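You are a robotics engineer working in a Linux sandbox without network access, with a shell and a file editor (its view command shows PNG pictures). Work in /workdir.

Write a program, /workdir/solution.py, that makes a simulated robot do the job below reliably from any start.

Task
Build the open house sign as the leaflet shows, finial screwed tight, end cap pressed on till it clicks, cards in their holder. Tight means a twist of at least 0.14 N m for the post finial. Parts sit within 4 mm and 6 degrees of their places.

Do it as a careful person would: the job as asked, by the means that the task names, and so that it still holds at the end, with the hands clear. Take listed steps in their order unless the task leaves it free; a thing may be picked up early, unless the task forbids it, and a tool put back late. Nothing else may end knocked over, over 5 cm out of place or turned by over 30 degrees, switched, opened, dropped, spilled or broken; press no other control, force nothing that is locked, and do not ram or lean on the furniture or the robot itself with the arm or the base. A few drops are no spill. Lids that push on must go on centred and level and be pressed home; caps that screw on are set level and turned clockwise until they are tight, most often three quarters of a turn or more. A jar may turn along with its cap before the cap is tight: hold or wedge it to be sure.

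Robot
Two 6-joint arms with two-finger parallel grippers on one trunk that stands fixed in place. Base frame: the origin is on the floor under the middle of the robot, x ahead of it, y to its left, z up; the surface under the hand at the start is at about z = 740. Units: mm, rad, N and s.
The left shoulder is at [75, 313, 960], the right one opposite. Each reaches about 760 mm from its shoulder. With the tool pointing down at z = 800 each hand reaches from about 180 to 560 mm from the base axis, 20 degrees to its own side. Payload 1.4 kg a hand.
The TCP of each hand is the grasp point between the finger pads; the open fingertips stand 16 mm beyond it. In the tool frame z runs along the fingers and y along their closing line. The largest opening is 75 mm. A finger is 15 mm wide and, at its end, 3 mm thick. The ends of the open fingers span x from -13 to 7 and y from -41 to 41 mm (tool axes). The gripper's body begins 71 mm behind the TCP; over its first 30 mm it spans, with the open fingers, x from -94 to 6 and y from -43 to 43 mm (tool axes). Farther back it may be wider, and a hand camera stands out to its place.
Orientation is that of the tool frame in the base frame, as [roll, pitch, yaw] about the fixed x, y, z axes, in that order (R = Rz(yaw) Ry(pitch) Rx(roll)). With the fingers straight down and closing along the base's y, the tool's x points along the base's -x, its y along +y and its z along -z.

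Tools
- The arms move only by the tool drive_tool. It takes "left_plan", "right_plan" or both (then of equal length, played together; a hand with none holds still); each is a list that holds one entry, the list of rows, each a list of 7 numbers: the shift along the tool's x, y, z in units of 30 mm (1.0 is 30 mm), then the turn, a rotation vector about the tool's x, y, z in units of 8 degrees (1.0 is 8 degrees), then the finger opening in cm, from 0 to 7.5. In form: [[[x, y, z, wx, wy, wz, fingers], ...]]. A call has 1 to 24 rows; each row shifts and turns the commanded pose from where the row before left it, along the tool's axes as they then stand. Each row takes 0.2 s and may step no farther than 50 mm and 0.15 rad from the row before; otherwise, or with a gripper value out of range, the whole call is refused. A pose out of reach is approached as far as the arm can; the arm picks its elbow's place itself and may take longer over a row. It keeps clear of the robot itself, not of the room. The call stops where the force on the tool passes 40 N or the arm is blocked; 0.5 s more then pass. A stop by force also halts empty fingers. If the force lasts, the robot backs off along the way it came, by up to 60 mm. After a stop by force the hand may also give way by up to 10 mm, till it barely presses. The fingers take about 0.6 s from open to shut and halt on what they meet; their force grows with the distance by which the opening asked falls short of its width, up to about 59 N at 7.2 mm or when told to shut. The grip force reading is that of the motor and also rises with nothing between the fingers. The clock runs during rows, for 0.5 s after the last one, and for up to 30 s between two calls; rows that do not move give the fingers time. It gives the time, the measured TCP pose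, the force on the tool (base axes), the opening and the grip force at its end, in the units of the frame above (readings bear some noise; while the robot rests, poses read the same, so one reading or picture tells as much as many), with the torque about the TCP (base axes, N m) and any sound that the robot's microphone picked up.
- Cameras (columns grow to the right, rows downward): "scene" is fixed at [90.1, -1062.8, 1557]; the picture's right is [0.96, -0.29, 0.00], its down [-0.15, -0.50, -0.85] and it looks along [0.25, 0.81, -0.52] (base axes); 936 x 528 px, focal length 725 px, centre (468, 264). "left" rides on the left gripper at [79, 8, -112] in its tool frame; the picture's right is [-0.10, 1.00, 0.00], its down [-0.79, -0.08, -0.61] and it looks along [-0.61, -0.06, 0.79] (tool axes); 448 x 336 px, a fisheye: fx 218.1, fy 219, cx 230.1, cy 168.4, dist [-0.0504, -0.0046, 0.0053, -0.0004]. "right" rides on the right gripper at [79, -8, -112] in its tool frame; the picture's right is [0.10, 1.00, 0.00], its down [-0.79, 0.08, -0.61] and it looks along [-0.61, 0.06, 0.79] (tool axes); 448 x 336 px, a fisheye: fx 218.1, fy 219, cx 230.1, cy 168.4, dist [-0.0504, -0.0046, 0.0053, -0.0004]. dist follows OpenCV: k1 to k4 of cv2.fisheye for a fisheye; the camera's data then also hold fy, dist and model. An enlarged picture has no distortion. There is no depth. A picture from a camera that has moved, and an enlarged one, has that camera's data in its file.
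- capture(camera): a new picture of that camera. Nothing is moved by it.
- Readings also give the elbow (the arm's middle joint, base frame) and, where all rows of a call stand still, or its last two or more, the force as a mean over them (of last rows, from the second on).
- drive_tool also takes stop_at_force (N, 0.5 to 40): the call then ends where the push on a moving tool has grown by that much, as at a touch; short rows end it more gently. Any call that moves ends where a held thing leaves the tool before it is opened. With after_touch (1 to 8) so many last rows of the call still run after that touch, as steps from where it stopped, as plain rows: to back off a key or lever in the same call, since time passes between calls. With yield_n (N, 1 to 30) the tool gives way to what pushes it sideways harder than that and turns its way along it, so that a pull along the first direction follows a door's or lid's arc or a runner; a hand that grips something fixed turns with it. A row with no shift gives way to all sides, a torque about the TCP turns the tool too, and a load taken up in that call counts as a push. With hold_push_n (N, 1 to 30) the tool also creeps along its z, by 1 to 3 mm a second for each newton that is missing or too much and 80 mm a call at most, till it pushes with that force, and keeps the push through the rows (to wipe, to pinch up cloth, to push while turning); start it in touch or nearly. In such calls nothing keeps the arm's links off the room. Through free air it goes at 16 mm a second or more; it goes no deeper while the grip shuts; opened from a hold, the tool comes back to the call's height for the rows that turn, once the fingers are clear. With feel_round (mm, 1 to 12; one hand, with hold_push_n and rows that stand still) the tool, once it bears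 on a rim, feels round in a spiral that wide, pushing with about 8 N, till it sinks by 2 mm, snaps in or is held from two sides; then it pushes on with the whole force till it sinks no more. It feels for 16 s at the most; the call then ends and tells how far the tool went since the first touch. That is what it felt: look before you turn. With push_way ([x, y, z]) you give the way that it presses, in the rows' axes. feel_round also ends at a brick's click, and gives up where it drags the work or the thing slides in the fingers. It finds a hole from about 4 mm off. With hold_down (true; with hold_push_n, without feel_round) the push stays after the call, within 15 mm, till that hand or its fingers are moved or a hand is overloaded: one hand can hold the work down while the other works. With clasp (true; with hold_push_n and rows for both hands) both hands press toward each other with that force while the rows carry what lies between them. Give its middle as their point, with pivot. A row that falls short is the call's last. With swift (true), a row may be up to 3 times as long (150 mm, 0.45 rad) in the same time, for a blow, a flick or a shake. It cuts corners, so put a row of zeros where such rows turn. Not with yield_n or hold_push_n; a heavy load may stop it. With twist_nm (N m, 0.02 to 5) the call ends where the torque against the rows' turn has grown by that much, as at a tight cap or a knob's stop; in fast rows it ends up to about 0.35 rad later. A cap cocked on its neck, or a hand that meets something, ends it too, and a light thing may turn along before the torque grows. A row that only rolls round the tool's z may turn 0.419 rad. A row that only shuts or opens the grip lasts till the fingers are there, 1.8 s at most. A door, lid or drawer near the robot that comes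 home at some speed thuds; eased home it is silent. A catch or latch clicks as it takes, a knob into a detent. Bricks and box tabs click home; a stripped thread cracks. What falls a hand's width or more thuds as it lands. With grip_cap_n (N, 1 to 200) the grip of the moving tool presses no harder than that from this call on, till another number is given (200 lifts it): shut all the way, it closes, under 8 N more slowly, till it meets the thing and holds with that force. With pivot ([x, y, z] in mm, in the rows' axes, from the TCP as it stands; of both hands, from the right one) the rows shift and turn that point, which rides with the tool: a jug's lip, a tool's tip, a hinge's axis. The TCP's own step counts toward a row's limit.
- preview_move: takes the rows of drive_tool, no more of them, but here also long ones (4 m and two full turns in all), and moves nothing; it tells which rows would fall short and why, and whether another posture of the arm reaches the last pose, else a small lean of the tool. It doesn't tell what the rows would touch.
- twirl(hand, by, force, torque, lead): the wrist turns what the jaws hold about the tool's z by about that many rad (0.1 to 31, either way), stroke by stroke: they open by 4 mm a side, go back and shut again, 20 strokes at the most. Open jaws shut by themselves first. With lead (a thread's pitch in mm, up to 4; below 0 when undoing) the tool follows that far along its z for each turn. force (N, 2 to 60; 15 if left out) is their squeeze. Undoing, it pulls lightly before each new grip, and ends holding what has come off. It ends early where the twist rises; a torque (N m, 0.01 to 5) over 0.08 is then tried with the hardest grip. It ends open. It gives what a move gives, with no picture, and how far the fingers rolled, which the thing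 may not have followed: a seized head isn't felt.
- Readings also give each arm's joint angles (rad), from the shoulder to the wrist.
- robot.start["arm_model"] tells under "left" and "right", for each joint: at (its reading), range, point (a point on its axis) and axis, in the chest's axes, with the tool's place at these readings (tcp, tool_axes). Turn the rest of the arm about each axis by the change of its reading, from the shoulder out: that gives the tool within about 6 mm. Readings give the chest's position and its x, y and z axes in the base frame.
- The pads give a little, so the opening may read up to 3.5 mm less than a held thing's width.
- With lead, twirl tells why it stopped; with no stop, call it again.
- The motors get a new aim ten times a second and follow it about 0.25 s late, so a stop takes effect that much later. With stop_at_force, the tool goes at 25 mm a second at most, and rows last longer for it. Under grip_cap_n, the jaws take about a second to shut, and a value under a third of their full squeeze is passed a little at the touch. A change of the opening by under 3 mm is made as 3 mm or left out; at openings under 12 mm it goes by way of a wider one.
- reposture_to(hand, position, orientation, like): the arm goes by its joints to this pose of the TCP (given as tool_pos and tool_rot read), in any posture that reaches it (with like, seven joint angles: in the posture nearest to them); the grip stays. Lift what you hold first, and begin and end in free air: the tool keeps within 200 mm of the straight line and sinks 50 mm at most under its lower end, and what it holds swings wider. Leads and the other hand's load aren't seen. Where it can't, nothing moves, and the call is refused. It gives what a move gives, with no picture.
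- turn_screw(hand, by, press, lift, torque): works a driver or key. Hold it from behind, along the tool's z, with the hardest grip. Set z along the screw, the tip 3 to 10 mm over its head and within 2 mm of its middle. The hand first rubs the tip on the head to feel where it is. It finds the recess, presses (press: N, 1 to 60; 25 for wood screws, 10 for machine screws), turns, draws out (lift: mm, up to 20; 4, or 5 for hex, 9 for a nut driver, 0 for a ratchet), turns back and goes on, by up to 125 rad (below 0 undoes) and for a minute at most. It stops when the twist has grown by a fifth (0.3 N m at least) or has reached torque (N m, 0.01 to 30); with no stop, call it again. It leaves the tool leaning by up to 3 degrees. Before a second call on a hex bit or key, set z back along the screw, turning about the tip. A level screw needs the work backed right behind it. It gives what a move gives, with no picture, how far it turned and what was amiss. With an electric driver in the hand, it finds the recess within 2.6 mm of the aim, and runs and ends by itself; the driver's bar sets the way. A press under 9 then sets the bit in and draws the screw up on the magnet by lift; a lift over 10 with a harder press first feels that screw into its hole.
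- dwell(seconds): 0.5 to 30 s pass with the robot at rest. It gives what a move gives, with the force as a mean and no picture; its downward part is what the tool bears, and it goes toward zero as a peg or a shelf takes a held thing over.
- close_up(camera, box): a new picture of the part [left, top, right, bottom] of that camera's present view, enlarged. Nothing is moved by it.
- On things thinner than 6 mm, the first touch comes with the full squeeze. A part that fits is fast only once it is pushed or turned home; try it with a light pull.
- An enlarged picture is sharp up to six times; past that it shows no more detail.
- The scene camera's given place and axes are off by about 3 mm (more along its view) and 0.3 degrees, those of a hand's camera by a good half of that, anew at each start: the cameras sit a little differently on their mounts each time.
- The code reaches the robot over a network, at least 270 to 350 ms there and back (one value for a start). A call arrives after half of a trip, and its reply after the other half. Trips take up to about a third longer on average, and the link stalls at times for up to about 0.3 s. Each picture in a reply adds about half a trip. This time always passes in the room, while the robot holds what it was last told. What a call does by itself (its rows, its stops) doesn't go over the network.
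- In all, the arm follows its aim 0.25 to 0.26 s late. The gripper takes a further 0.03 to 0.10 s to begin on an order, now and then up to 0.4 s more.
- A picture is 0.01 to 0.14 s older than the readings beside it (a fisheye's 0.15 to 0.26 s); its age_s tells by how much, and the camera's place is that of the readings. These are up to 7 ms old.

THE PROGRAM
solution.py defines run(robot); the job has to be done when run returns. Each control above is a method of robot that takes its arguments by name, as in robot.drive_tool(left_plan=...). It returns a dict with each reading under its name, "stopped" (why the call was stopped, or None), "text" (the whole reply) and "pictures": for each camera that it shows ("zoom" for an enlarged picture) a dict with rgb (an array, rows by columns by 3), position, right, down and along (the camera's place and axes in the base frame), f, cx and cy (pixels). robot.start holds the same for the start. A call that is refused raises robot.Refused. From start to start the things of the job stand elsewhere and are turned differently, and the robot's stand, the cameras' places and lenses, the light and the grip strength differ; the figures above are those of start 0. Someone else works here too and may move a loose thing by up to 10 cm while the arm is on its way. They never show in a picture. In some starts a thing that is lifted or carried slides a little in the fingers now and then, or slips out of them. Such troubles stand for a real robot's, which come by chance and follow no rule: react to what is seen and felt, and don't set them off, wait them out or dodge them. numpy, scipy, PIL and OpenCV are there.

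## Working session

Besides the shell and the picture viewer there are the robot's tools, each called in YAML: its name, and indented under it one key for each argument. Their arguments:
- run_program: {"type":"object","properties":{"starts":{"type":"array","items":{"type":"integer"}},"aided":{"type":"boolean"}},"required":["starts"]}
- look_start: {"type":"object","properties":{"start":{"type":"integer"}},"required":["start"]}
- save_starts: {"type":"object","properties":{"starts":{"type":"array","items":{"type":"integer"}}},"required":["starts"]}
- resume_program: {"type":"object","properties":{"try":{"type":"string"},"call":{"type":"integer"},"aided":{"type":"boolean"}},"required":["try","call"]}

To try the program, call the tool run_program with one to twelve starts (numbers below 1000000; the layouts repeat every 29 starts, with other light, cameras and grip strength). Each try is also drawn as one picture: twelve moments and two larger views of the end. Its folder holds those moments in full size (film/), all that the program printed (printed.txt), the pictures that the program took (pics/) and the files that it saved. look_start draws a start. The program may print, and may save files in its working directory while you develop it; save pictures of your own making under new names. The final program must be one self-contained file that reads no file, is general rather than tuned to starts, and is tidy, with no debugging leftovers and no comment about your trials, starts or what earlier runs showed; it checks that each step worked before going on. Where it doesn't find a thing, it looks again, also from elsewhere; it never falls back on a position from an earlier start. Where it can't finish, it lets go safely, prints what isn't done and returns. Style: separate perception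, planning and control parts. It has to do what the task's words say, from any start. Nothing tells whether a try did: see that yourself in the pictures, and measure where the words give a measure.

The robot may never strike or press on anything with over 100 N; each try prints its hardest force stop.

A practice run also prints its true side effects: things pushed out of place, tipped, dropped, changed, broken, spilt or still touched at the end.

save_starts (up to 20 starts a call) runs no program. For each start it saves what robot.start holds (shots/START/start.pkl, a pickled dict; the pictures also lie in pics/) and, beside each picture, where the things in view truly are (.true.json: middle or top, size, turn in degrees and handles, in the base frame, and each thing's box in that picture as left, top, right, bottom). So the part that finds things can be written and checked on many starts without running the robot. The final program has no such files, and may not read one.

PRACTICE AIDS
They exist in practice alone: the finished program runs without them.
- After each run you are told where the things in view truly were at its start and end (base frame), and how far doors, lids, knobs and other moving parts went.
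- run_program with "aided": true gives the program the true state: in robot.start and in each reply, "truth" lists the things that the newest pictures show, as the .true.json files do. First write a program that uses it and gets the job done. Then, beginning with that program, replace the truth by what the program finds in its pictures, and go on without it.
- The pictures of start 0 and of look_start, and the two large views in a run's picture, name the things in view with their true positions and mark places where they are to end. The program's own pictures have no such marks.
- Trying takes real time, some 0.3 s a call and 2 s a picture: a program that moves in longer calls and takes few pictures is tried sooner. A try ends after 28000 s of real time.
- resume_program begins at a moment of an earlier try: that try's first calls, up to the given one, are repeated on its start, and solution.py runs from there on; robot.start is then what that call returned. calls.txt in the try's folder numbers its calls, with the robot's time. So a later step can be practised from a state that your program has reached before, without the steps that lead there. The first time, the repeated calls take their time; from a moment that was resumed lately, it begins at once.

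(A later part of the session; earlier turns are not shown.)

```bash
cd /workdir && cat src/70_job.py | head -c 29000
```

```text
# ======================================================================================
# The job
# ======================================================================================

SOUGHT = ("base", "rack", "leaflet", "panel", "rider", "holder", "arm", "post", "cards", "finial", "cap", "peg")
ATTEMPTS, MOVES = 7, 8  # for one step, and for one attempt
SHIFTING = ("arm", "panel", "rider")  # the parts that a shake of the sign may move in their seats
THREAD, PITCH, MOST_TURNS = 6.0, 1.0, 16  # the finial's thread: its length, its pitch, and the turns allowed for it
TWIST = 0.2  # N m: well over the 0.14 asked for, and well under what turns the base


class Worker:
    """Fetches parts and brings them to their seats."""

    def __init__(self, robot):
        self.belief = RobotBelief(robot.start)
        self.eyes, self.hands = Eyes(robot, self.belief), Hands(robot, self.belief)
        self.reseats, self.tight, self.upset, self.last_goal = dict.fromkeys(STEPS, 0), False, False, None
        self.base_home = None  # where the base belongs, while it is slid aside
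        self.trail = {side: [] for side in SIDES}  # joint angles by which a hand gets back into free air

    # ---- how far the sign has got

    @property
    def built(self):
        return [name for name in ("base", *STEPS) if self.belief.hangs_on(name, "base")]

    def off_seat(self, name):
        """How far a part is short of its seat, how far beside its way in, and how far turned."""
        part = PARTS[name]
        at = inv(self.belief[part.host]) @ self.belief[name]
        shift = apply(at, part.shape.middle) - apply(part.seat, part.shape.middle)
        turn = swing(at[:3, 2], part.seat[:3, 2]) if part.round else rotvec((inv(part.seat) @ at @ part.turns)[:, :3, :3])
        return -shift @ part.way, norm(np.cross(shift, part.way)), np.min(norm(turn))

    def is_engaged(self, name):
        """Whether a part stands free and well on its way in."""
        if not {name, PARTS[name].host} <= {*self.belief.local} or self.belief.parent[name] in SIDES:
            return False
        short, aside, turn = self.off_seat(name)
        return abs(short) < min(0.7 * PARTS[name].travel, 45) and aside < 8 and turn < 12 * DEG

    def sits(self, name):
        """Whether a part is in its seat; at first it has to be well within the 4 mm allowed."""
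        if not self.is_engaged(name):
            return False
        if name in ("cap", "finial"):
            return name == "finial" or self.hands.clicked
        short, aside, _ = self.off_seat(name)
        return np.hypot(short, 0.7 * aside) < min(2.5 + 0.3 * self.reseats[name], 3.4)

    def is_done(self, name):
        return name in self.built and self.sits(name) and (name != "finial" or self.tight)

    # ---- getting about

    def obstacles(self, side):
        load = self.belief.load(side)
        return surroundings(self.belief.poses(), load and load[0]) + self.belief.bodies(OTHER[side])

    def go_if_free(self, side, goal):
        """Takes an arm to a posture. False, with nothing moved, if no free way is found."""
        belief, space = self.belief, Space(self.obstacles(side))
        arm, gap, load = belief.arms[side], max(belief.gap[side], self.hands.opening[side]), belief.load(side)
        if Space(belief.bodies(OTHER[side])).of_arm(arm, goal[None], gap, load)[0] < 0:
            return False
        if path := find_path(arm, space, gap, load, belief.q[side], goal):
            self.trail[side] = np.vstack([joint_line(*leg, 40) for leg in zip([belief.q[side], *path], path)])
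            self.hands.go(side, path, pace=0.8 if load else 1.0)
            self.trail[side] = path[-1:]
        return bool(path)

    def park(self, side):
        return np.abs(self.belief.q[side] - PARKED[side]).max() < 0.1 or self.go_if_free(side, PARKED[side])

    def retreat(self, side):
        trail, self.trail[side] = self.trail[side], []
        if len(trail):
            for q in trail[norm(trail - self.belief.q[side]).argmin()::-1][:3]:
                self.hands.reach(side, self.belief.arms[side].tool(q), step=6)

    def travel(self, side, goal):
        """Takes an arm to a posture; empty hands that bar the way are parked first."""
        self.last_goal = side, goal
        for idle in ((), (OTHER[side],), (side, OTHER[side])):
            for each in idle:
                if not self.belief.load(each):
                    self.park(each)
            if self.go_if_free(side, goal):
                return
        raise Trouble(f"the {side} arm finds no free way")

    def make_room(self, side, tools):
        """Parks the other arm if it is near poses that this hand is to take."""
        q = self.belief.arms[side].solve(np.array(tools))[0]
        if Space(self.belief.bodies(OTHER[side])).of_arm(self.belief.arms[side], q, WIDEST).min() < AMPLE:
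            self.travel(OTHER[side], PARKED[OTHER[side]])

    # ---- looking

    def allow_play(self, kept=0.6):
        for name in self.built[1:]:
            self.belief.fade(name, kept, PLAY[name])

    def check_sign(self, views, strict=True):
        """Corrects the belief by what views show of the sign. True if they show it."""
        self.allow_play(0.95)
        base = self.belief["base"]
        sighting = self.eyes.best_fit(views, self.built, [on_table(base, mm, mm / 3) for mm in (0.2, 5, 15)])
        sighting = self.eyes.recalibrated(sighting, views, self.built)
        if sighting.merit > Eyes.SEEN:
            self.belief.adopt(sighting.belief)
        elif strict and sighting.expected > 120 and sighting.found < 0.25:
            raise Trouble("the sign isn't where it was")
        return sighting.merit > Eyes.SEEN

    def survey(self, wanted, rounds=1):
        """Looks the table over from one pair of lookouts after another, till the wanted parts are found."""
        unsure, missed = [name for name in SOUGHT if self.belief.parent.get(name) is None], {*wanted} & {*self.belief.slots}
        for k in range(6):
            waiting = [(side, LOOKOUTS[side][order[k % 3]]) for side, order in zip(SIDES, ((0, 1, 2), (1, 0, 2)))
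                       if not self.belief.load(side)]
            for side, lookout in waiting * 2:
                self.hands.opening[side] = WIDEST
                if np.abs(self.belief.q[side] - lookout).max() > 0.1 and not self.go_if_free(side, lookout):
                    self.park(side)
            views = [self.eyes.overview(camera) for camera in ("scene", *SIDES)]
            known = "base" in self.belief.local
            if "base" in unsure and (known and self.check_sign(views, strict=False)
                                     or self.eyes.find("base", views if known or k > 1 else views[:1], surely=k < 3)):
                unsure.remove("base")
            if "base" not in unsure:
                for view in views[1:]:
                    self.check_sign([view], strict=False)
                if "bench" not in self.belief.local:
                    self.belief.put("bench", self.belief["base"], spread(0, 0))
                for name in set(self.belief.poses()) - {*unsure, *self.built, "bench", "leaflet"}:
                    self.eyes.follow(views, [name], [spread(0, 0)])
                unsure = [name for name in unsure if not self.eyes.find(name, views, name in wanted, surely=name in missed and k < 2)]
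            trace("UNSURE", k, unsure)
            if k >= rounds - 1 and not {"base", *wanted} & {*unsure}:
                break
        return unsure

    def check_lying(self, name, camera):
        """Corrects the pose of a loose part; if it is hidden from all cameras, it is taken to have stayed."""
        shape, at = PARTS[name].shape, self.belief[name]
        views = [self.eyes.whole(camera)] + self.eyes.close(camera, apply(at, shape.middle), min(shape.radius, 60) + 15)
        self.check_sign(views)
        doubts = [on_table(at, mm, degrees, tilt, shape.middle) for mm, degrees, tilt in ((0.5, 0.5, 0), (6, 8, 1), (13, 15, 1))]
        if (seen := self.eyes.follow(views, [name], doubts)) is None:
            seen = self.eyes.follow(self.eyes.close_ups(name, at), [name], doubts)
        if seen is False:
            raise Trouble(f"the {name} isn't where it should lie")
        self.check_marks(name, views)

    def check_marks(self, name, views):
        if self.eyes.is_misread(name, views):
            raise Trouble(f"the {name} is another way round than it seemed")

    def has_lost(self, name, side):
        return self.belief.gap[side] < min(width for _, _, width, _ in PARTS[name].pinches) - 3.6

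    def check_held(self, name, side, views):
        if self.has_lost(name, side):
            raise Trouble(f"the {name} has slipped out of the hand")
        back = adjoint(inv(self.belief.local[name]))
        slips = [spread((0.5, 0.15, 0.5), (0.3, 1, 0.3)), spread((3, 1, 3), (1.5, 5, 1.5)),
                 spread((8, 1, 8), (3, 15, 3))]
        sighting, names = self.eyes.best_fit(views, [name], [back @ slip @ back.T for slip in slips]), [name, *self.built]
        if sighting.merit > 0.2:
            self.belief.adopt(sighting.belief)
        if 0 < sighting.merit < Eyes.RECOGNISED:
            together = fit(self.belief, views, names)
            if (better := self.eyes.recalibrated(together, views, names)) is not together:
                self.belief.adopt(better.belief)
        self.check_marks(name, views)

    def look_at_held(self, name, side):
        shape = PARTS[name].shape
        middle = apply(self.belief[name], shape.middle)
        views = [self.eyes.whole(side), *self.eyes.close(side, self.belief[side][:3, 3], shape.radius + 20)]
        for camera in ("scene", OTHER[side]):
            if self.eyes.in_sight(camera, apply(self.belief[name], part_skin(name)), name) > 0.3:
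                views += self.eyes.close(camera, middle, shape.radius + 20)
        self.check_sign(views)
        self.check_held(name, side, views)

    # ---- taking

    def close_on(self, name, side, grasp):
        width = grasp.widths[0]
        gap = self.hands.grip(side, 0, 200 if name != "cards" else 25 if width < 20 else 10)
        trace("gap", gap, width)
        if not width - 4 < gap < width + 2.5:
            raise Trouble(f"the fingers shut to {gap:.0f} mm on the {name}")
        held = self.belief.relative(name, side)[0]
        pinch = apply(held, grasp.tools[0][:3, 3])
        held = shifted(turned(held, swing(held[:3, :3] @ grasp.tools[0][:3, 1], Y), pinch), -pinch[1] * Y)
        back = adjoint(inv(held))
        self.belief.put(name, held, back @ spread(1.5, (1.5, 2, 1.5)) @ back.T, side)

    def come_up(self, name, move, look):
        """Brings the open fingers round a part; look checks where the part is."""
        side = move.side
        self.belief.reframe(name, move.part)
        on_part = inv(self.belief[name]) @ move.part @ move.grasp.tools[0]

        def tool_at(depth):
            return self.belief[name] @ on_part @ pose(depth * Z)

        roomy = Space(self.obstacles(side)).of_hand(tool_at(-APPROACH)[None], 50)[0] > 8
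        self.hands.opening[side] = max(move.gap, 50 * roomy)
        self.travel(side, self.hands.joints_for(side, tool_at(-APPROACH)))
        look()
        self.hands.opening[side] = move.gap
        if Space(surroundings(self.belief.poses(), name)).of_hand(tool_at(0)[None], move.gap)[0] < -4:
            raise Trouble(f"the {name} has moved to where the hand has no room")
        glide = Glide(self.hands, side, side, tool_at)
        glide.home_in(10 - APPROACH, 2.5, tries=2)
        glide.steer_to(-16)
        glide.steer_to(-6)
        look()
        glide.home_in(0, 1.0, tries=3)

    def take(self, name, move):
        side, tool = move.side, move.part @ move.grasp.tools[0]
        self.make_room(side, [tool, tool @ pose(-APPROACH * Z)])
        self.come_up(name, move, functools.partial(self.check_lying, name, side))
        self.close_on(name, side, move.grasp)
        lifts = LIFT * np.outer((1, 2, 3), Z)
        free = Space(self.obstacles(side)).clearance(shifted(self.belief[name], lifts), part_skin(name)) > 0
        self.hands.reach(side, shifted(self.belief[side], lifts[free.argmax()]), step=6)
        self.trail[side] = []
        self.look_at_held(name, side)
        trace("held", unscrew(self.belief.local[name] @ move.grasp.tools[0]) / (1, 1, 1, DEG, DEG, DEG))

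    def come_up_to_sign(self, name, move):
        def look():
            self.check_sign([self.eyes.whole(move.side), *self.eyes.close(move.side, self.belief[move.side][:3, 3], 80)])

        if not np.isfinite(move.cost):
            raise Trouble(f"the {name} can't be held")
        self.come_up(name, move, look)

    def hold_post(self, move):
        self.come_up_to_sign("post", move)
        self.hands.grip(move.side, 0)

    def let_go(self, side):
        self.hands.grip(side, max(self.belief.gap[side] + OPEN_TO_LEAVE + 2, 16))
        self.hands.reach(side, self.belief[side] @ pose(-APPROACH * Z), step=8)
        self.trail[side] = []

    def hand_over(self, name, side, move):
        def look():
            middle, radius = apply(self.belief[name], PARTS[name].shape.middle), PARTS[name].shape.radius + 10
            self.check_held(name, side, [view for camera in SIDES for view in self.eyes.close(camera, middle, radius)]
                            + [self.eyes.whole(move.side)])

        tool = move.part @ inv(self.belief.local[name])
        self.make_room(side, [tool])
        self.travel(side, self.hands.joints_for(side, tool))
        self.come_up(name, replace(move, part=self.belief[name]), look)
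        self.close_on(name, move.side, move.grasp)
        self.let_go(side)
        self.look_at_held(name, move.side)

    def set_down(self, name, side, move):
        def tool_at(depth):
            return shifted(move.part, -depth * Z) @ inv(self.belief.local[name])

        self.make_room(side, [tool_at(-LIFT), tool_at(0)])
        self.travel(side, self.hands.joints_for(side, tool_at(-LIFT)))
        self.look_at_held(name, side)
        glide = Glide(self.hands, side, side, tool_at)
        for depth in (-16, -9, -4):
            glide.steer_to(depth)
        glide.press_to(1, 1.5)
        glide.relax()
        lying = shifted(move.part, (self.belief[name] - move.part)[:3, 3] * (1, 1, 0))
        self.belief.put(name, lying, on_table(lying, 2, 3, 0.5))
        self.let_go(side)
        self.check_lying(name, side)

    def lay_down(self, side):
        name = self.belief.load(side)[0]
        move = self.routes(name).any_set_down(side, self.grasp_in(side))
        if not np.isfinite(move.cost):
            raise Trouble(f"the {name} can't be laid down")
        self.set_down(name, side, move)

    def shove(self, name, move):
        side, way = move.side, unit(move.step)
        start = shifted(move.tool, -RUN_UP * way)
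        self.make_room(side, [start])
        self.travel(side, self.hands.joints_for(side, shifted(start, APPROACH * Z)))
        on_part = inv(self.belief[name]) @ start
        self.check_lying(name, side)
        self.hands.grip(side, 0)
        Glide(self.hands, side, side, lambda depth: shifted(self.belief[name] @ on_part, -depth * Z)).home_in(0, 2, tries=2)
        self.hands.reach(side, shifted(self.belief[name] @ on_part, RUN_UP * way + move.step), step=4)
        self.hands.reach(side, shifted(self.belief[side], APPROACH * Z - RUN_UP * way))
        self.belief.put(name, move.part, on_table(move.part, 6, 12, 0.5))
        self.survey([name])

    def slide_base(self, goal):
        """Draws the base to a goal by its post; each pull adds what is seen to be left undone by the arm's bending."""
        belief, hands = self.belief, self.hands
        move = plan_slide(belief.arms, belief.poses(), goal, self.built)
        if not np.isfinite(move.cost) or in_way_of_base(belief.poses(), goal, self.built):
            raise Trouble("the base can't be slid")
        side = move.side
        self.park(OTHER[side])
        self.hold_post(move)
        asked, hold = belief["base"], belief.relative(side, "base")[0]
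        for count in range(10):
            asked, before, hand = nudged(asked, (0.8 if count else 1) * difference(goal, belief["base"])), asked, belief[side]
            track = np.array([between(before, asked, k / 8) for k in range(1, 9)])
            hands.drive({side: hands.joints_for(side, track @ hold) + hands.droop[side]}, pace=0.12)
            belief.local["base"] = nudged(belief["base"], difference(belief[side] @ inv(hold), hand @ inv(hold)) * (1, 1, 0, 0, 0, 0.7))
            belief.loosen("base", on_table(belief["base"], 4, 3))
            self.allow_play()
            self.check_sign(self.eyes.close("scene", belief["base"][:3, 3], 150))
            trace("slide", difference(goal, belief["base"])[[0, 1, 5]] / (1, 1, DEG), difference(goal, belief[side] @ inv(hold)) / (1, 1, 1, DEG, DEG, DEG), hands.reply[f"{side}_contact_force"], hands.reply[f"{side}_torque"], belief.gap[side], off_truth("base", belief["base"]))
            if alike(goal, belief["base"], 4, 1):
                break
        hands.relax(side)
        self.let_go(side)
        belief.loosen("base", on_table(belief["base"], 2, 1))
        self.survey([])

    def sidestep(self, name, move):
        if self.base_home is None:
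            self.base_home = self.belief["base"]
        self.slide_base(move.part)

    def slide_back(self, name):
        self.slide_base(self.base_home)
        if not alike(self.base_home, self.belief[name], 7, 3):
            raise Trouble("the base isn't back in its place")
        self.base_home = None
        self.review()

    # ---- placing

    def watch(self, side, spots, tools, way):
        """Brings the other hand's camera to see spots from across this hand's line of sight."""
        belief, other, arm = self.belief, OTHER[side], self.belief.arms[side]
        if belief.load(other):
            return
        sweep = [body for q in arm.solve(np.array(tools))[0] for body in arm.bodies(q, belief.gap[side] + OPEN_TO_LEAVE)]
        own = unit(belief[f"{side} camera"][:3, 3] - spots.mean(0))
        blind = unit(own - way * (own @ way))
        options = viewpoints(belief, other, spots, self.obstacles(other), self.obstacles(other) + sweep,
                             lambda ways: -1.5 * (ways @ blind) ** 2 - (ways @ own) ** 2 + 2 * np.minimum(ways[:, 2], 0.55))
        self.hands.opening[other] = WIDEST
        any(self.go_if_free(other, q) for q in options[:4])

    def views_of(self, spot, side, radius=60):
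        views = [view for camera in (side, OTHER[side]) for view in (self.eyes.whole(camera), *self.eyes.close(camera, spot, radius))]
        if self.eyes.in_sight("scene", spot + 25 * circle(8)) > 0.4:
            views += self.eyes.close("scene", spot, radius + 20)
        return views

    def look_at_joint(self, name, glide, pressing=False):
        self.belief.loosen(glide.side, pressing * spread(1.5, 0.6))
        views = self.views_of(glide.point, glide.side)
        self.check_sign(views)
        self.check_held(name, glide.side, views)
        trace("seen", glide.depth, glide.miss(glide.depth), difference(self.belief[name], glide.pose_at(0) @ glide.askew)[3:] / DEG)

    def look_under_load(self, name, glide):
        """How deep a part is seen to be, and how far beside its way, while the arm bends under a push."""
        unbent = self.belief.local[glide.side]
        self.allow_play()
        self.look_at_joint(name, glide, pressing=True)
        self.allow_play()
        seen = glide.depth, glide.aside
        self.belief.local[glide.side] = unbent
        self.belief.loosen(glide.side, spread(0.5, 0.15))
        return seen

    def free_corners(self, name, glide):
        """The corners of a part's nose with which there is room to lead."""
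        if PARTS[name].corner is None:
            return []
        belief, side, options = self.belief, glide.side, glide.corners()
        tools = np.array([glide.leaning(corner) for corner in options]) @ inv(belief.local[name])
        costs = sweep_costs(belief.arms[side], Space(self.obstacles(side)), belief.gap[side],
                            [(glide.pose_at(depth) @ tools, 0) for depth in (-STANDOFF, 3)], slack=2.0)
        return list(itertools.compress(options, np.isfinite(costs)))

    def enter(self, name, glide, mouth):
        """Gets a part's nose into the mouth that lies at the given depth."""
        part, leads = PARTS[name], [] if mouth else self.free_corners(name, glide)
        enough, leads = mouth + part.bite, [*leads[:2], None, *leads[2:]]
        for attempt, corner in zip(range(8), itertools.cycle(leads)):
            if not mouth:
                glide.line_up(-STANDOFF, pose() if corner is None else glide.leaning(corner))
            glide.steer_to(mouth - 11)
            glide.steer_to(mouth - 8)
            self.look_at_joint(name, glide)
            glide.steer_to(mouth - 5)
            glide.home_in(mouth - 2.5, 0.6 if corner is None else 1.2)
            if corner is None:
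                glide.press_to(mouth + 3, 1)
            else:
                glide.edge_in(corner, min(10, part.travel + 2))
            if glide.depth < enough + 3:
                glide.asked = glide.depth - 2
                glide.press_to(min(glide.depth + 3, part.travel + 1), 2.5 + attempt / 5, 1 + attempt / 8)
            depth, aside = self.look_under_load(name, glide)
            if depth > enough and aside < 4.5:
                trace("ENTERED", name, attempt)
                return
            glide.back_to(mouth - STANDOFF)
        raise Trouble(f"the {name} doesn't go in")

    def push_home(self, name, glide, goal):
        """Pushes a part as deep as the goal; harder, and with a wiggle, only where it sticks.

        An aim far ahead of a stuck part cocks it, so each new push starts from a little behind it.
        """
        efforts, reached = [(2.5, 0), (3.5, 1), (4.5, 1.5), (5, 2), (6, 1.5), (6, 2.5), (7.5, 2)], glide.depth
        while efforts:
            before, reached = reached, glide.press_to(min(reached + 12, goal + 1), *efforts[0])
            if not glide.asked - 2 < reached < goal - 1:
                if (reached := self.look_under_load(name, glide)[0]) > goal - 1.2:
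                    return glide.relax()
                glide.asked = reached - 5
                efforts = efforts[int(reached < before + 3):]
        raise Trouble(f"the {name} doesn't go home")

    def slide_home(self, name, glide, goal):
        """Slides a part that has no stop to the goal, from either side, and a little past it, as shakes move it back."""
        if glide.depth < goal - 14:
            self.push_home(name, glide, goal - 9)
        for count in range(7):
            miss = goal + 0.7 - self.look_under_load(name, glide)[0]
            if abs(miss) < 0.7 + 0.1 * count:
                break
            glide.press_to(glide.asked + 0.8 * miss, 0, count // 4)
        glide.relax()

    def on_way_in(self, name, depth):
        part = PARTS[name]
        return self.belief[part.host] @ shifted(part.seat, (depth - part.travel) * part.way + part.lift * Z)

    def place(self, name, side, move):
        part, belief = PARTS[name], self.belief
        belief.reframe(name, belief[name] @ inv(move.part) @ belief[part.host] @ part.seat)
        way, goal = belief[part.host][:3, :3] @ part.way, part.travel - part.spare
        tools = [self.on_way_in(name, depth) @ inv(belief.local[name]) for depth in (-STANDOFF, goal / 2, goal)]
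        tools.append(tools[-1] @ pose(-APPROACH * Z))
        self.make_room(side, tools)
        self.travel(side, self.hands.joints_for(side, tools[0]))
        mouth = apply(belief[part.host] @ part.seat, part.noses[0]) - way * (part.travel + 4)
        self.watch(side, mouth + 12 * circle(5) @ rot(swing(Z, way)).T, tools, way)
        checkpoint(self, name + " lined up")
        glide = Glide(self.hands, side, name, functools.partial(self.on_way_in, name), part.noses[0])
        self.look_at_joint(name, glide)
        if not np.isfinite(self.routes(name).places(side, self.grasp_in(side), slack=3.5)[0].cost):
            raise Trouble(f"the {name} has turned too far in the hand")
        for glide.nose in np.array(part.noses, float):
            mouth = norm(glide.nose - part.noses[0])
            for station in (mouth / 2.5, mouth - STANDOFF) if mouth else ():
                self.push_home(name, glide, station)
            self.enter(name, glide, mouth)
        self.seat(name, glide, 0.73 * goal)

    def seat(self, name, glide, safe_depth=-np.inf):
        """Brings a part that has entered home, lets go of it and looks whether it stays.

        If it sticks, it is kept in the hand unless it is past the safe depth.
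        """
        def leave():
            trace("released at", *np.divide(self.off_seat(name), (1, 1, DEG)))
            short = 0 if part.spare else part.travel - glide.depth
            self.belief.put(name, shifted(part.seat, -short * part.way), spread(2, 1), part.host)

        part, bring = PARTS[name], {"panel": self.slide_home, "cap": self.press_on, "finial": self.set_on}
        try:
            bring.get(name, self.push_home)(name, glide, part.travel - part.spare)
        except Trouble:
            if glide.depth > safe_depth:
                leave()
            raise
        leave()
        self.let_go(glide.side)
        self.inspect([name], (None, glide.side, OTHER[glide.side]))

    def inspect(self, names, resting_hands=(*SIDES, "left")):
        """Looks for parts on the sign, from one viewpoint after another; what isn't seen there has to be sought."""
        self.allow_play()
        for side in resting_hands:
            middles = np.array([apply(self.belief[name], PARTS[name].shape.middle) for name in names])
            if side:
                self.watch(side, (middles[:, None] + 20 * (circle(5) + Z)).reshape(-1, 3), [self.belief[side]], Z)
            views = self.views_of(middles.mean(0), "left", np.clip(max(PARTS[name].shape.radius for name in names), 60, 110))
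            self.check_sign(views)
            slides = {name: np.abs(PARTS[name].way @ PARTS[name].seat[:3, :3]) * PARTS[name].travel / 12 for name in names}
            names = [name for name in names if not self.eyes.follow(views, [name], [PLAY[name], spread(4 + slides[name], 3)])]
            for name in slides.keys() - {*names}:
                self.check_marks(name, views)
            trace("SIGN", {name: f"{self.off_seat(name)[0]:.1f}/{self.off_seat(name)[1]:.1f}" for name in slides}, sign_truth())
            if not names:
                return
        self.belief.hang(names[-1], None)
        raise Trouble(f"the {names[-1]} isn't seen on the sign")

    def review(self, *more):
        if names := [name for name in self.built if name in SHIFTING + more]:
            self.inspect(names)

    def reseat(self, name):
        """Takes hold again of a part that is off its seat."""
        belief = self.belief
        self.reseats[name] += 1
        move = plan_regrasp(name, {side: arm for side, arm in belief.arms.items() if not belief.load(side)}, belief.poses())
        trace("MOVE", name, "reseat", move.side, move.cost, *np.divide(self.off_seat(name), (1, 1, DEG)))
        if np.isfinite(move.cost):
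            tools = move.part @ move.grasp.tools @ pose(np.outer((0, -APPROACH), Z))
            self.make_room(move.side, tools)
            self.watch(move.side, tools[0, :3, 3] + 30 * circle(5), tools, Z)
        self.come_up_to_sign(name, move)
        self.close_on(name, move.side, move.grasp)
        belief.reframe(name, belief[PARTS[name].host] @ PARTS[name].seat)
        self.seat(name, Glide(self.hands, move.side, name, functools.partial(self.on_way_in, name), PARTS[name].noses[-1]))

    def press_on(self, name, glide, goal):
        """Presses a part on till it clicks, while the other hand holds the post and pushes back."""
        belief, hands, side, other = self.belief, self.hands, glide.side, OTHER[glide.side]
        glide.relax()
        self.hold_post(plan_brace({other: belief.arms[other]}, belief.poses(), glide.point, glide.way))
        hands.grip(side, 0)
        at_ease = dict(hands.aim)
        bends = {side: glide.push(1), other: -hands.bends(other, belief[other][:3, 3]) @ glide.way}
        for force in (8, 16, *range(22, 70, 5)):
            hands.drive({hand: at_ease[hand] + np.linspace(force - 4, force, 4)[:, None] * bends[hand] for hand in SIDES})
            trace("cap", force, glide.depth, glide.miss(glide.depth), [hands.reply[f"{hand}_contact_force"] for hand in SIDES])
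            if hands.clicked or max(norm(hands.reply[f"{hand}_contact_force"]) for hand in SIDES) > 34:
                break
        hands.relax(*SIDES)
        self.allow_play()
        self.look_at_joint(name, glide, pressing=True)
        self.let_go(other)
        if not hands.clicked:
            raise Trouble(f"the {name} doesn't click")

    def set_on(self, 
```

```bash
cd /workdir && cat src/70_job.py | tail -c +29001
```

```text
name, glide, goal):
        """Sets a part down on the start of its thread."""
        self.push_home(name, glide, goal - THREAD)

    def tighten(self, name):
        """Turns a part clockwise, stroke by stroke, till it is down on its host and withstands the twist.

        It breaks off if the strokes shake the panel out of its place.
        """
        belief, hands, part = self.belief, self.hands, PARTS[name]
        move, stroke = plan_stroke(name, belief.arms, belief.poses())
        if not stroke:
            raise Trouble(f"no hand can turn the {name}")
        side, angles = move.side, np.linspace(0, stroke, int(stroke / (7 * DEG)) + 2)
        trace("stroke", side, move.cost, stroke / DEG, move.grasp.tools[0][2])
        turns = (inv(belief[part.host] @ part.seat) @ move.part)[:3, :3] @ axis_turns(2, -angles)

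        def height():
            return (belief.local[name] - part.seat)[2, 3]

        def tools():
            return belief[part.host] @ part.seat @ pose(height() * Z, turns) @ move.grasp.tools[0]

        def track():
            """The joints for a stroke that keeps the post leaning as it does, so that it won't fall back when let go."""
            lean = belief["base"][:3, 0]
            give = belief.arms[side].compliance(hands.joints_for(side, tools()), belief[name][:3, 3]) @ lean
            return hands.joints_for(side, shifted(tools(), np.linspace(0.4, 1, len(angles))[:, None] * (0.7 * lean + 0.6 * give)))

        def look():
            self.allow_play()
            belief.loosen(name, spread((0, 0, 0.5), 0))
            self.check_sign(self.views_of(belief[name][:3, 3], side) + self.eyes.close_ups("panel", belief["panel"], 1))
            trace("height", height(), [f"{self.off_seat(each)[0]:.1f}" for each in SHIFTING if each in self.built], sign_truth())

        self.park(OTHER[side])
        self.watch(side, belief[name][:3, 3] + 25 * circle(5), [*tools()[::4], *tools()[::4] @ pose(-APPROACH * Z)], Z)
        self.come_up(name, move, look)
        for order in (1, -1):  # an idle stroke shows how the arm errs along it
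            hands.go(side, track()[::order])
            look()
        withstood, panel_sat = 0, self.sits("panel")
        for count in range(1, int(MOST_TURNS * 2 * np.pi / stroke)):
            nearly_down = height() < 1.3 * PITCH
            squeeze, pace, twist = (19, 0.3, TWIST) if nearly_down else (14, 1, 3 * TWIST)
            hands.grip(side, 0, squeeze)
            q = track()
            stop = hands.drive({side: q[1:] + hands.lead(side, np.diff(q, axis=0))}, pace, twist_nm=twist)
            reached = norm(q - belief.q[side]).argmin()
            withstood = withstood + 1 if nearly_down and "torque" in stop and angles[reached] < 35 * DEG else 0
            trace("turn", count, angles[reached] / DEG, withstood, stop[25:60])
            self.tight = withstood == 3
            if self.tight:
                return self.let_go(side)
            hands.grip(side, move.gap)
            hands.go(side, q[reached::-1])
            belief.local[name] = shifted(belief.local[name], -PITCH * angles[reached] / (2 * np.pi) * Z * (not nearly_down))
            if count % 3 == 0:
                look()
                if panel_sat and not withstood and abs(self.off_seat("panel")[0]) > 3:
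                    return self.let_go(side)
        raise Trouble(f"the {name} doesn't get tight")

    # ---- the course of the job

    def routes(self, name, slack=0.0):
        return Routes(name, self.belief.arms, self.belief.poses(), slack=slack)

    def grasp_in(self, side):
        return Grasps(inv(self.belief.load(side)[1])[None], np.array([self.belief.gap[side] + 1]), np.zeros(1))

    def make_move(self, name, routes_with):
        """Makes the next move along routes, if need be with narrower margins, and tells its kind."""
        side = self.belief.parent[name]
        for each in SIDES:
            if each != side and self.belief.load(each):
                self.lay_down(each)
        for slack in (0.0, 2.0):
            routes = routes_with(slack)
            move = routes.next_move(side, self.grasp_in(side)) if side else routes.first_move()
            if np.isfinite(move.cost):
                break
        else:
            move = routes.any_set_down(side, self.grasp_in(side)) if side else routes.last_resort()
        trace("MOVE", name, move.kind, side or move.side, move.cost, slack or "", "staging" * isinstance(routes, Staging))
        if not np.isfinite(move.cost):
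            raise Trouble(f"no way is found to bring the {name} to its place")
        if side:
            {"place": self.place, "hand over": self.hand_over, "set down": self.set_down}[move.kind](name, side, move)
        else:
            {"take": self.take, "shove": self.shove, "sidestep": self.sidestep}[move.kind](name, move)
        checkpoint(self, name + " " + move.kind)
        return move.kind

    def install(self, name):
        """Does one step of the leaflet."""
        for _ in range(MOVES):
            if not self.is_engaged(name) and name in self.belief.parent.values():
                raise Trouble(f"the {name} is out of its seat, with other parts on it")
            if self.belief.parent[name] not in SIDES:
                self.belief.hang(name, PARTS[name].host if self.is_engaged(name) else None)
            if self.sits(name):
                break
            if self.is_engaged(name):
                self.reseat(name)
            else:
                self.make_move(name, functools.partial(self.routes, name))
        else:
            raise Trouble(f"the {name} doesn't get to its place")
        trace("PLACED", name, *np.divide(self.off_seat(name), (1, 1, DEG)))
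        if name == "finial":
            self.tighten(name)
        if name not in ("arm", "panel", "holder"):
            self.review()
        checkpoint(self, name + " installed")

    def stage(self, name, base):
        """Moves a part to a better spot if the sign would shut it in, or the base run into it on its way to a pose."""
        def later(slack):
            poses = self.belief.poses()
            return Routes(name, self.belief.arms, foreseen(poses, base, name), surroundings(poses, name), slack)

        def staging(slack):
            return Staging(later(slack), self.belief.poses())

        for _ in range(MOVES):
            if not self.belief.parent[name] and name not in in_way_of_base(self.belief.poses(), base):
                cost = later(0).first_move().cost
                if cost < 18 or np.isfinite(cost) and cost < staging(0).first_move().cost + 4:
                    return
            if self.make_move(name, staging) == "set down":
                return

    def come_clear(self):
        """Gets both hands into free air, the empty one first."""
        for side in sorted(SIDES, key=lambda each: bool(self.belief.load(each))):
            load = self.belief.load(side)
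            if load and self.has_lost(load[0], side):
                self.belief.forget(load[0])
            elif not load and self.belief.gap[side] > self.hands.opening[side] + 3:
                self.let_go(side)
            self.retreat(side)

    def attempt(self, action, name, *arguments):
        """Does something with a part, after a mishap first looking round. True if nothing has gone wrong."""
        try:
            if self.upset or not {"base", name} <= {*self.belief.local}:
                self.come_clear()
                if missing := {"base", name} & {*self.survey([name])}:
                    raise Trouble(f"the {missing.pop()} isn't found")
            self.upset = False
            action(name, *arguments)
        except Trouble as trouble:
            trace("TROUBLE", trouble)
            trace("WHERE", *[f.name for f in traceback.extract_tb(trouble.__traceback__)][1:])
            checkpoint(self, "trouble")
            print(f"At the {name}: {trouble}.")
            self.upset = True
            if self.last_goal:
                self.belief.arms[self.last_goal[0]].shunned.append(self.last_goal[1])
        else:
            for arm in self.belief.arms.values():
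                arm.shunned.clear()
        self.last_goal = None
        return not self.upset

    def complete(self, name):
        """Does a step, and puts right what comes undone of the earlier ones meanwhile. True if the step is done."""
        attempts = {**dict.fromkeys(self.built[1:], 3), name: ATTEMPTS}
        while undone := [each for each, left in attempts.items() if left and not self.is_done(each)]:
            attempts[undone[0]] -= 1
            if not self.attempt(self.install, undone[0]):
                with contextlib.suppress(Trouble):
                    self.come_clear()
                    self.review(undone[0])
                    holding = self.belief.parent.get(undone[0])
                    if holding in SIDES and PARTS[undone[0]].steady and attempts[undone[0]] % 2:
                        self.lay_down(holding)
        return self.is_done(name)

    def bring_near(self, name, goal):
        for _ in range(2):
            if not alike(goal, self.belief[name], 6, 1.8) and not is_handy(self.belief.arms, self.belief.poses()):
                self.slide_base(goal)

    def clear_the_way(self, base):
        for name in STEPS[2:]:
            if PARTS[name].steady and name in self.belief.local:
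                any(self.attempt(self.stage, name, base) for _ in range(2))

    def build(self):
        """Goes through the leaflet's steps in their order, till one can't be done."""
        if not self.belief.poses():
            with contextlib.suppress(Trouble):
                for side in SIDES:
                    self.hands.renew_aim(side)
                for side in SIDES:
                    self.park(side)
                self.survey(SOUGHT, 3)
        trace("SURVEYED", [n + off_truth(n, T)[3:] for n, T in self.belief.poses().items()])
        checkpoint(self, "surveyed")
        if not any(self.attempt(lambda name: None, "base") for _ in range(3)):
            return
        base = plan_base(self.belief.arms, self.belief.poses())
        stays = alike(base, self.belief["base"], 0.1, 0.1)
        trace("BASE", difference(base, self.belief["base"])[[0, 1, 5]] / (1, 1, DEG))
        for name in STEPS:
            if name not in DEV.get("todo", STEPS) or self.is_done(name): continue
            if name in ("post", "peg"):
                self.clear_the_way(self.belief["base"] if stays else base)
            if name == "peg":
                any(self.attempt(self.bring_near, "base", base) for _ in range(2))
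            done = self.complete(name)
            for _ in range(3):
                if self.base_home is not None:
                    self.attempt(self.slide_back, "base")
            if not (done and self.complete(name)):
                return

    def stand_down(self):
        """Lays down whatever is still held, and takes the hands away."""
        with contextlib.suppress(Trouble):
            self.come_clear()
        for side in sorted(SIDES, key=lambda each: bool(self.belief.load(each))):
            with contextlib.suppress(Trouble):
                if self.belief.load(side):
                    self.lay_down(side)
            with contextlib.suppress(Trouble):
                self.travel(side, PARKED[side])


def run(robot):
    worker = Worker(robot)
    worker.build()
    worker.stand_down()
    undone = [name for name in STEPS if not worker.is_done(name)]
    print(f"Not done: {', '.join(undone)}." if undone else "The sign is built.")
```

```bash
cd /workdir && cat src/38_eyes.py src/35_belief.py
```

```text
# ======================================================================================
# Perception: taking pictures and following parts in them
# ======================================================================================

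class Eyes:
    WELL_SEEN, RECOGNISED, SEEN = 0.55, 0.46, 0.36  # merits of a sighting

    def __init__(self, robot, belief):
        self.robot, self.belief = robot, belief
        self.lenses = {camera: Picture(robot.start["pictures"][camera]) for camera in (*SIDES, "scene")}
        self.tones = {camera: [lens.table_tone] for camera, lens in self.lenses.items()}

    def view_of(self, camera, picture):
        back = inv(self.belief[f"{camera} camera"])
        robot = [(shape, back @ frame) for side in SIDES for shape, frame in self.belief.bodies(side, side != camera)]
        return View(picture, f"{camera} camera", robot)

    def overview(self, camera):
        """A whole picture that shows much of the table, from which the camera's colour cast is learnt."""
        picture = Picture(self.robot.capture(camera=camera)["pictures"][camera])
        self.tones[camera].append(picture.table_tone)
        return self.view_of(camera, picture)

    def whole(self, camera):
        data = self.robot.capture(camera=camera)["pictures"][camera]
        return self.view_of(camera, Picture(data, np.median(self.tones[camera], 0)))

    def close(self, camera, centre, radius):
        """A list with an enlarged view of a ball in the room; it is empty if the camera looks elsewhere."""
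        lens, seen = self.lenses[camera], apply(inv(self.belief[f"{camera} camera"]), centre)
        if seen[2] < 20 or not lens.shows(lens.project(seen)):
            return []
        widest = (lens.size if lens.bulge is None else lens.size[[1, 1]]) / 2 - 0.01
        half = widest * np.clip(radius / norm(seen) * lens.focal[1] / widest[1], 1 / 6, 0.7)
        middle = np.clip(lens.project(seen), half + 0.005, lens.size - half - 0.005)
        data = self.robot.close_up(camera=camera, box=np.r_[middle - half, middle + half].tolist())["pictures"]["zoom"]
        return [self.view_of(camera, Picture(data, np.median(self.tones[camera], 0)))]

    def in_sight(self, camera, spots, *left_out):
        """The share of spots that nothing hides from a camera."""
        view = self.view_of(camera, self.lenses[camera])
        seen = apply(inv(self.belief[view.camera]), spots)
        free = cast(view.things(self.belief, self.belief.poses(), *left_out), unit(seen))[0] > norm(seen)
        return np.mean(free & view.picture.shows(view.picture.project(seen)) & (seen[:, 2] > 0))

    def best_fit(self, views, names, doubts):
        """Fits parts to views, allowing the first of them ever more of a move."""
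        best = None
        for doubt in doubts:
            trial = self.belief.corrected()
            trial.loosen(names[0], doubt)
            sighting = fit(trial, views, names)
            if best is None or sighting.merit > best.merit + 0.04 + 6 / max(sighting.expected, 1):
                best = sighting
            if best.merit > self.WELL_SEEN or not best.merit:
                break
        trace_fit(self.belief, best, views, names)
        return best

    def recalibrated(self, sighting, views, names):
        """A sighting, or a better one in which the flaws of an arm whose camera disagrees are found anew."""
        for side in SIDES:
            if sighting.found < 0.62 and sighting.expected > 150 and any(view.camera == f"{side} camera" for view in views):
                trial = sighting.belief.corrected()
                trial.doubt_arm(side, 0.6)
                other = fit(trial, views, names)
                likely = alike(other.belief[side], sighting.belief[side], 10, 6)
                if likely and other.expected > 150 and other.found > max(sighting.found + 0.04, 0.42):
                    trace("RECAL", side, sighting.expected, sighting.found, other.found, difference(other.belief[side], sighting.belief[side]) / (1, 1, 1, DEG, DEG, DEG))
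                    sighting = other
        return sighting

    def follow(self, views, names, doubts):
        """Corrects the belief by a sighting of parts. False if they aren't where they were, None if they are hidden."""
        best = self.best_fit(views, names, doubts)
        if best.merit > self.SEEN:
            self.belief.adopt(best.belief)
        return bool(best.merit > self.SEEN) if best.merit else None

    def close_ups(self, name, at, count=2):
        """Enlarged views of a part at a pose, from the cameras that see it best."""
        shape, skin = PARTS[name].shape, apply(at, part_skin(name))
        middle = apply(at, shape.middle)
        merits = {camera: self.in_sight(camera, skin, name) - norm(self.belief[f"{camera} camera"][:3, 3] - middle) / 5000
                  for camera in self.lenses}
        return [view for camera in sorted(merits, key=merits.get)[-count:] if merits[camera] > 0.1
                for view in self.close(camera, middle, shape.radius + 25)]

    def try_guess(self, name, guess, views, raised):
        """The best sighting of a part near a guessed pose, which may be the wrong way round."""
        def sighting_near(at, angle):
            trial, at = self.belief.corrected(), turned(at, angle * Z, apply(at, part.shape.middle))
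            trial.put(name, at, on_table(at, 3 + part.shape.radius / 25, min(400 / part.shape.radius, 12), tilt, part.shape.middle))
            for other, slot in RACK_SLOTS.items() if name == "rack" else ():
                if other not in self.belief.slots:
                    trial.put(other, slot, spread((1, 0.5, 0.2), (2, 0.2, 0.5)), name)
            return fit(trial, views, [name])

        part, on_axis = PARTS[name], abs(guess[2, 2]) > 0.99
        views = views if name == "leaflet" else self.close_ups(name, guess)
        count = 1 if on_axis and (part.symmetry > 1 or part.footing) else 8 if part.round else 2
        tilt = 14 if raised else 2 if part.footing or (part.round and not on_axis) else 0.02 if name == "base" else 0.2
        best = max((sighting_near(guess, 2 * np.pi * k / count) for k in range(count)), key=lambda each: each.merit)
        if count == 2 and 0.25 < best.merit < 0.68:
            best = max(best, sighting_near(best.belief[name], np.pi), key=lambda each: each.merit)
        if name in MARKS and best.merit > self.SEEN:
            best = self.right_way_round(name, best.belief, views)
        trace_fit(best.belief, best, views, [name])
        return best

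    def right_way_round(self, name, belief, views):
        """The best sighting among poses with the same outline.

        A part that is new hasn't been turned over, and one that hasn't fallen is likely to have the same side up.
        """
        options, at = [], belief[name]
        for twin in twins_of(name):
            up = (at @ twin)[2, :3]
            if name in self.belief.slots or up @ at[2, :3] > 0.9:
                trial = belief.corrected()
                trial.put(name, at @ twin, on_table(at @ twin, 1.5, 0.7, 1, PARTS[name].shape.middle))
                sighting = fit(trial, views, [name])
                as_before = name in self.belief.local and up @ self.belief[name][2, :3] > 0.9
                bonus = 0.25 * mark_evidence(sighting.belief, views, name) + 0.03 * alike(twin, pose(), 1, 1) + 0.07 * as_before
                options.append((sighting.found + bonus, sighting))
        trace("twins", name, [f"{100 * each.found:.0f}{100 * (score - each.found):+.0f}" for score, each in options])
        return max(options, key=lambda option: option[0])[1]

    def is_misread(self, name, views):
        """Whether a part's marks show it to be another way round than believed; the belief is then put right."""
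        belief, part = self.belief, PARTS[name]
        if not MARKS.get(name) or name in belief.parent.values():
            return False
        if max(mark_evidence(belief, views, name, twin) for twin in twins_of(name)) < mark_evidence(belief, views, name) + 0.5:
            return False
        better = self.right_way_round(name, belief, views).belief
        if any(alike(better[name] @ turn, belief[name], 15, 20) for turn in part.turns):
            return False
        better.hang(name, belief.parent[name] if belief.parent[name] in SIDES else None)
        belief.adopt(better)
        return True

    def guesses(self, name, scan, raised):
        """The poses at which a part is to be tried: where it may have stayed, and where a scan suggests."""
        belief, part = self.belief, PARTS[name]
        rests = part.rests if name in belief.slots else part.rests[:1]
        rated = sorted((guess for rest in rests for guess in scan.guesses(name, rest, raised, 4)), key=lambda guess: -guess[0])
        guesses = [at for merit, at in rated[:6] if merit > max(0.12, 0.6 * rated[0][0])]
        if raised:
            supports = Space([(PARTS[other].shape, belief[other]) for other in ("base", "rack") if other in belief.local])
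            guesses = [at for at in guesses if supports.clearance(at[None], part_skin(name))[0] < 3]
            return guesses + (list(belief[part.host] @ cocked_poses(name)) if belief.hangs_on(part.host, "base") else [])
        if name in RACK_SLOTS and "rack" in belief.local:
            guesses.insert(len(rests) - 1, belief["rack"] @ RACK_SLOTS[name])
        return guesses

    def find(self, name, overviews, missed=False, surely=False):
        """Looks for a part where it last was, then wherever whole pictures suggest. True if it is found.

        One that is missed may also lie on the base or the rack, lean against them, or be cocked in its seat.
        """
        belief, part = self.belief, PARTS[name]
        least, best = self.WELL_SEEN if surely else self.RECOGNISED if part.host else self.SEEN, Sighting(belief)
        if name in belief.local:
            best = self.best_fit(overviews + self.close_ups(name, belief[name]), [name], [on_table(belief[name], 1, 1)])
        for raised in (0, 14) if missed and part.host and name in belief.slots else (0,):
            if best.merit > (self.WELL_SEEN if missed else least):
                break
            scan = Scan(belief, overviews, {other: at for other, at in belief.poses().items() if not belief.hangs_on(other, name)})
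            for count, guess in enumerate(self.guesses(name, scan, raised), 1):
                best = max(best, self.try_guess(name, guess, overviews, raised), key=lambda each: each.merit)
                if best.merit > self.WELL_SEEN and (name not in belief.slots or count >= len(part.rests)):
                    break
            trace("FIND", name, raised, best.merit, name in best.belief.local and off_truth(name, best.belief[name]))
        if best.merit > least:
            belief.adopt(best.belief)
            for other in RACK_SLOTS:
                if belief.hangs_on(other, "rack"):
                    belief.hang(other, None)
        return best.merit > least


def on_table(frame, mm, degrees, tilt=0.0, pivot=(0, 0, 0)):
    """The doubt of a pose that may slide on the table and turn about one of its points."""
    lever = adjoint(pose(pivot))
    return lever @ in_own_axes(frame, spread((mm, mm, tilt / 3), (tilt, tilt, degrees))) @ lever.T


# ======================================================================================
# Perception: what is known of where things are
# ======================================================================================

class Belief:
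    """A tree of frames with one covariance of all their errors, each a twist in the frame's own axes."""

    def __init__(self):
        self.local, self.parent, self.slots = {}, {}, {}
        self.covariance = np.zeros((0, 0))

    def enter(self, name, covariance):
        """Gives a name errors that are independent of all others."""
        if name not in self.slots:
            self.slots[name] = slice(len(self.covariance), len(self.covariance) + len(covariance))
            self.covariance = np.pad(self.covariance, (0, len(covariance)))
        slot = self.slots[name]
        self.covariance[slot, :] = self.covariance[:, slot] = 0
        self.loosen(name, covariance)

    def loosen(self, name, covariance):
        self.covariance[self.slots[name], self.slots[name]] += covariance

    def fade(self, name, kept, covariance):
        """Keeps a share of a frame's errors and renews the rest, so that its doubt tends toward a covariance."""
        self.covariance[self.slots[name], :] *= kept
        self.covariance[:, self.slots[name]] *= kept
        self.loosen(name, (1 - kept ** 2) * covariance)

    def put(self, name, frame, covariance, parent=None):
        self.local[name], self.parent[name] = frame, parent
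        self.enter(name, covariance)

    def forget(self, name):
        for each in [each for each in self.local if self.hangs_on(each, name)]:
            del self.local[each], self.parent[each]

    def locate(self, name):
        """A frame's pose in the room, and its twist for each error."""
        if name is None:
            return pose(), np.zeros((6, len(self.covariance)))
        above, twist = self.locate(self.parent[name])
        twist = adjoint(inv(self.local[name])) @ twist
        twist[:, self.slots[name]] += np.eye(6)
        return above @ self.local[name], twist

    def __getitem__(self, name):
        return self.locate(name)[0]

    def relative(self, name, to):
        (frame, twist), (origin, origin_twist) = self.locate(name), self.locate(to)
        return inv(origin) @ frame, twist - adjoint(inv(frame) @ origin) @ origin_twist

    def hangs_on(self, name, root):
        return name == root or (name in self.parent and self.hangs_on(self.parent[name], root))

    def hang(self, name, parent):
        """From now on the frame moves with another parent."""
        frame, twist = self.relative(name, parent)
        change = np.eye(len(self.covariance))
        change[self.slots[name]] = twist
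        self.local[name], self.parent[name], self.covariance = frame, parent, change @ self.covariance @ change.T

    def reframe(self, name, like):
        """Describes a symmetric part by that one of its equal poses which is most like a given pose."""
        wanted = inv(self[name]) @ like
        turn = max(PARTS[name].turns, key=lambda each: (each * wanted).sum())
        change = np.eye(len(self.covariance))
        change[self.slots[name], self.slots[name]] = adjoint(inv(turn))
        self.local[name], self.covariance = self.local[name] @ turn, change @ self.covariance @ change.T

    def poses(self):
        return {name: self[name] for name in self.local if name in PARTS}

    def corrected(self, errors=None):
        """A copy with errors put right."""
        out = copy.deepcopy(self)
        if errors is not None:
            out.correct(errors)
        return out

    def correct(self, errors):
        for name in self.local:
            self.local[name] = self.local[name] @ screw(errors[self.slots[name]])

    def adopt(self, other):
        self.__dict__.update(other.__dict__)


class RobotBelief(Belief):
    """A belief that also holds the hands, whose poses follow from the joints, and the cameras."""

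    FLAWS = np.r_[np.array([0, 0.4, 0, 0, 0, 0]) * DEG, 0, 0, -1.6, np.array([0, -1, 0, 0.04, 0.04, 0.45, 0.95]) * DEG]
    FLAW_DOUBTS = np.r_[np.array([0.8, 0.8, 0.6, 2.2, 2, 5]) * DEG, 7, 6, 2.5,
                        np.array([0.2, 0.5, 0.1, 0.03, 0.03, 0.25, 0.4]) * DEG]
    HAND_DOUBT = spread(0.8, 0.18)

    def __init__(self, start):
        super().__init__()
        self.arms = {side: Kinematics(side, start) for side in SIDES}
        self.q, self.gap, self.wrists = {}, {}, {}
        self.put("scene camera", camera_pose(start["pictures"]["scene"]), spread((3, 3, 6), 0.3))
        for side, arm in self.arms.items():
            self.q[side] = arm.angles(start[f"{side}_joint angles"])
            mount = inv(arm.tool(self.q[side])) @ camera_pose(start["pictures"][side])
            arm.flaws = self.FLAWS.copy()
            self.enter(f"{side} arm", np.diag(self.FLAW_DOUBTS ** 2))
            self.put(side, pose(), self.HAND_DOUBT, f"{side} arm")
            self.put(f"{side} camera", mount, spread(1.5, 0.2), side)
        self.read(start)

    def read(self, reply):
        """Takes in new readings. What the arm's model leaves unexplained changes as the arm moves."""
        for side, arm in self.arms.items():
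            q = arm.angles(reply[f"{side}_joint angles"])
            moved = np.abs(q - self.q[side]).max()
            if moved > 0:
                kept = 0.85 * np.exp(-moved / 0.3)
                self.doubt_arm(side, 0.04 * np.sqrt(min(moved, 1)))
                self.fade(side, kept, self.HAND_DOUBT)
                self.local[side] = screw(kept * unscrew(self.local[side]))
            self.q[side], self.gap[side] = q, reply[f"{side}_finger_gap"]
        self.follow_joints()

    def doubt_arm(self, side, share):
        self.fade(f"{side} arm", np.sqrt(1 - share ** 2), np.diag(self.FLAW_DOUBTS ** 2))

    def follow_joints(self):
        for side, arm in self.arms.items():
            tool = arm.tool(self.q[side])
            joints = np.kron(np.eye(2), tool[:3, :3].T) @ arm.jacobian(self.q[side])
            sags = (joints * arm.loads(self.q[side]))[:, 1:5]
            self.wrists[f"{side} arm"] = tool, np.hstack([joints, adjoint(inv(tool) @ arm.foot()), sags])

    def locate(self, name):
        if name not in self.wrists:
            return super().locate(name)
        twist = np.zeros((6, len(self.covariance)))
        tool, twist[:, self.slots[name]] = self.wrists[name]
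        return tool, twist

    def correct(self, errors):
        super().correct(errors)
        for side, arm in self.arms.items():
            arm.flaws = arm.flaws + errors[self.slots[f"{side} arm"]]
        self.follow_joints()

    def bodies(self, side, boom=True):
        return self.arms[side].bodies(self.q[side], self.gap[side], boom)

    def load(self, side):
        """The part in a hand and its pose there."""
        return next(((name, self.local[name]) for name in PARTS if self.parent.get(name) == side), None)


@dataclass
class View:
    """A picture, the name of its camera's frame, and the robot's bodies as placed in that frame."""

    picture: Picture
    camera: str
    robot: list

    def things(self, belief, poses, *left_out):
        back = inv(belief[self.camera])
        return self.robot + [(shape, back @ frame) for shape, frame in surroundings(poses, *left_out)]


@dataclass
class Sighting:
    """A belief fitted to pictures."""

    belief: Belief
    expected: float = 0.0  # how many edge points were to be seen
    found: float = 0.0     # the share of them that was found
    weakest: float = 0.0   # the least such share among the edges that fix any one motion of the first part

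    @property
    def merit(self):
        return min(self.found, 0.2 + self.weakest) * (self.expected >= 15)


def surroundings(poses, *left_out):
    return [TABLE, STAND] + [(PARTS[name].shape, frame) for name, frame in poses.items() if name not in left_out]


def mark_evidence(belief, views, name, twin=np.eye(4)):
    """From -1 to 1: whether a part's print and openings show where they should, were it turned by a motion."""
    votes, at = [], belief[name] @ twin
    for view, (low, high) in itertools.product(views, MARKS[name]):
        frame = inv(belief[view.camera]) @ at
        grid = apply(frame, np.stack(np.meshgrid(*(np.arange(a, b + 1, 2.5) for a, b in zip(low, high))), -1).squeeze())
        pixels, spots = view.picture.project(grid), grid.reshape(-1, 3)
        free = cast(view.things(belief, {**belief.poses(), name: at}), unit(spots))[0] > norm(spots) - 1
        free = ndimage.binary_erosion(free.reshape(grid.shape[:2]) & view.picture.shows(pixels), np.ones((3, 3)), border_value=1)
        if free.mean() > 0.45 and abs(unit(spots[0]) @ frame[:3, :3] @ np.equal(low, high)) > 0.3:
            shades = np.where(free, tone(view.picture.colours(pixels))[..., 2], np.nan)
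            busy = sum(np.nanvar(np.append(np.diff(shades, axis=axis), 0)) for axis in (0, 1)) / 0.09 ** 2
            votes.append(min((busy - 1) / (busy + 1), 1 if free.all() else 0.4))
    return np.mean(votes or 0)


def fit(belief, views, names, most=160):
    """Fits the edges of parts to pictures, correcting all that their places there depend on."""
    errors = np.zeros(len(belief.covariance))
    for attempt in range(3):
        now, probes, twists, owners = belief.corrected(errors), [], [], []
        poses = now.poses()
        for view, name in itertools.product(views, names):
            frame, twist = now.relative(name, view.camera)
            doubt = twist @ belief.covariance @ twist.T / (30 if attempt else 1)
            each = Probes(view.picture, PARTS[name].shape, frame, view.things(now, poses, name), doubt, most)
            if each.count:
                probes, twists, owners = probes + [each], twists + [twist], owners + [name]
        if not probes:
            return Sighting(belief)
        match = Match(probes, twists)
        step = match.best_errors(belief.covariance, errors, searching=not attempt) - errors
        errors += step
        if np.abs(match.gain @ step).max() < 2:
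            break
    support, after = match.pull(match.gain @ step)[0], belief.corrected(errors)
    information = (match.gain.T * support * match.weights) @ match.gain
    covariance = np.linalg.solve(np.eye(len(errors)) + belief.covariance @ information, belief.covariance)
    after.covariance = (covariance + covariance.T) / 2
    bearing = np.vstack([each.bearing * (name == names[0]) for each, name in zip(probes, owners)])
    found, expected = ((bearing.T * share * match.worth) @ bearing + prior * np.eye(6) for share, prior in ((support, 1), (1, 2)))
    weakest = np.linalg.eigvals(np.linalg.solve(expected, found)).real.min()
    return Sighting(after, match.worth.sum(), support @ match.worth / match.worth.sum(), weakest)
```

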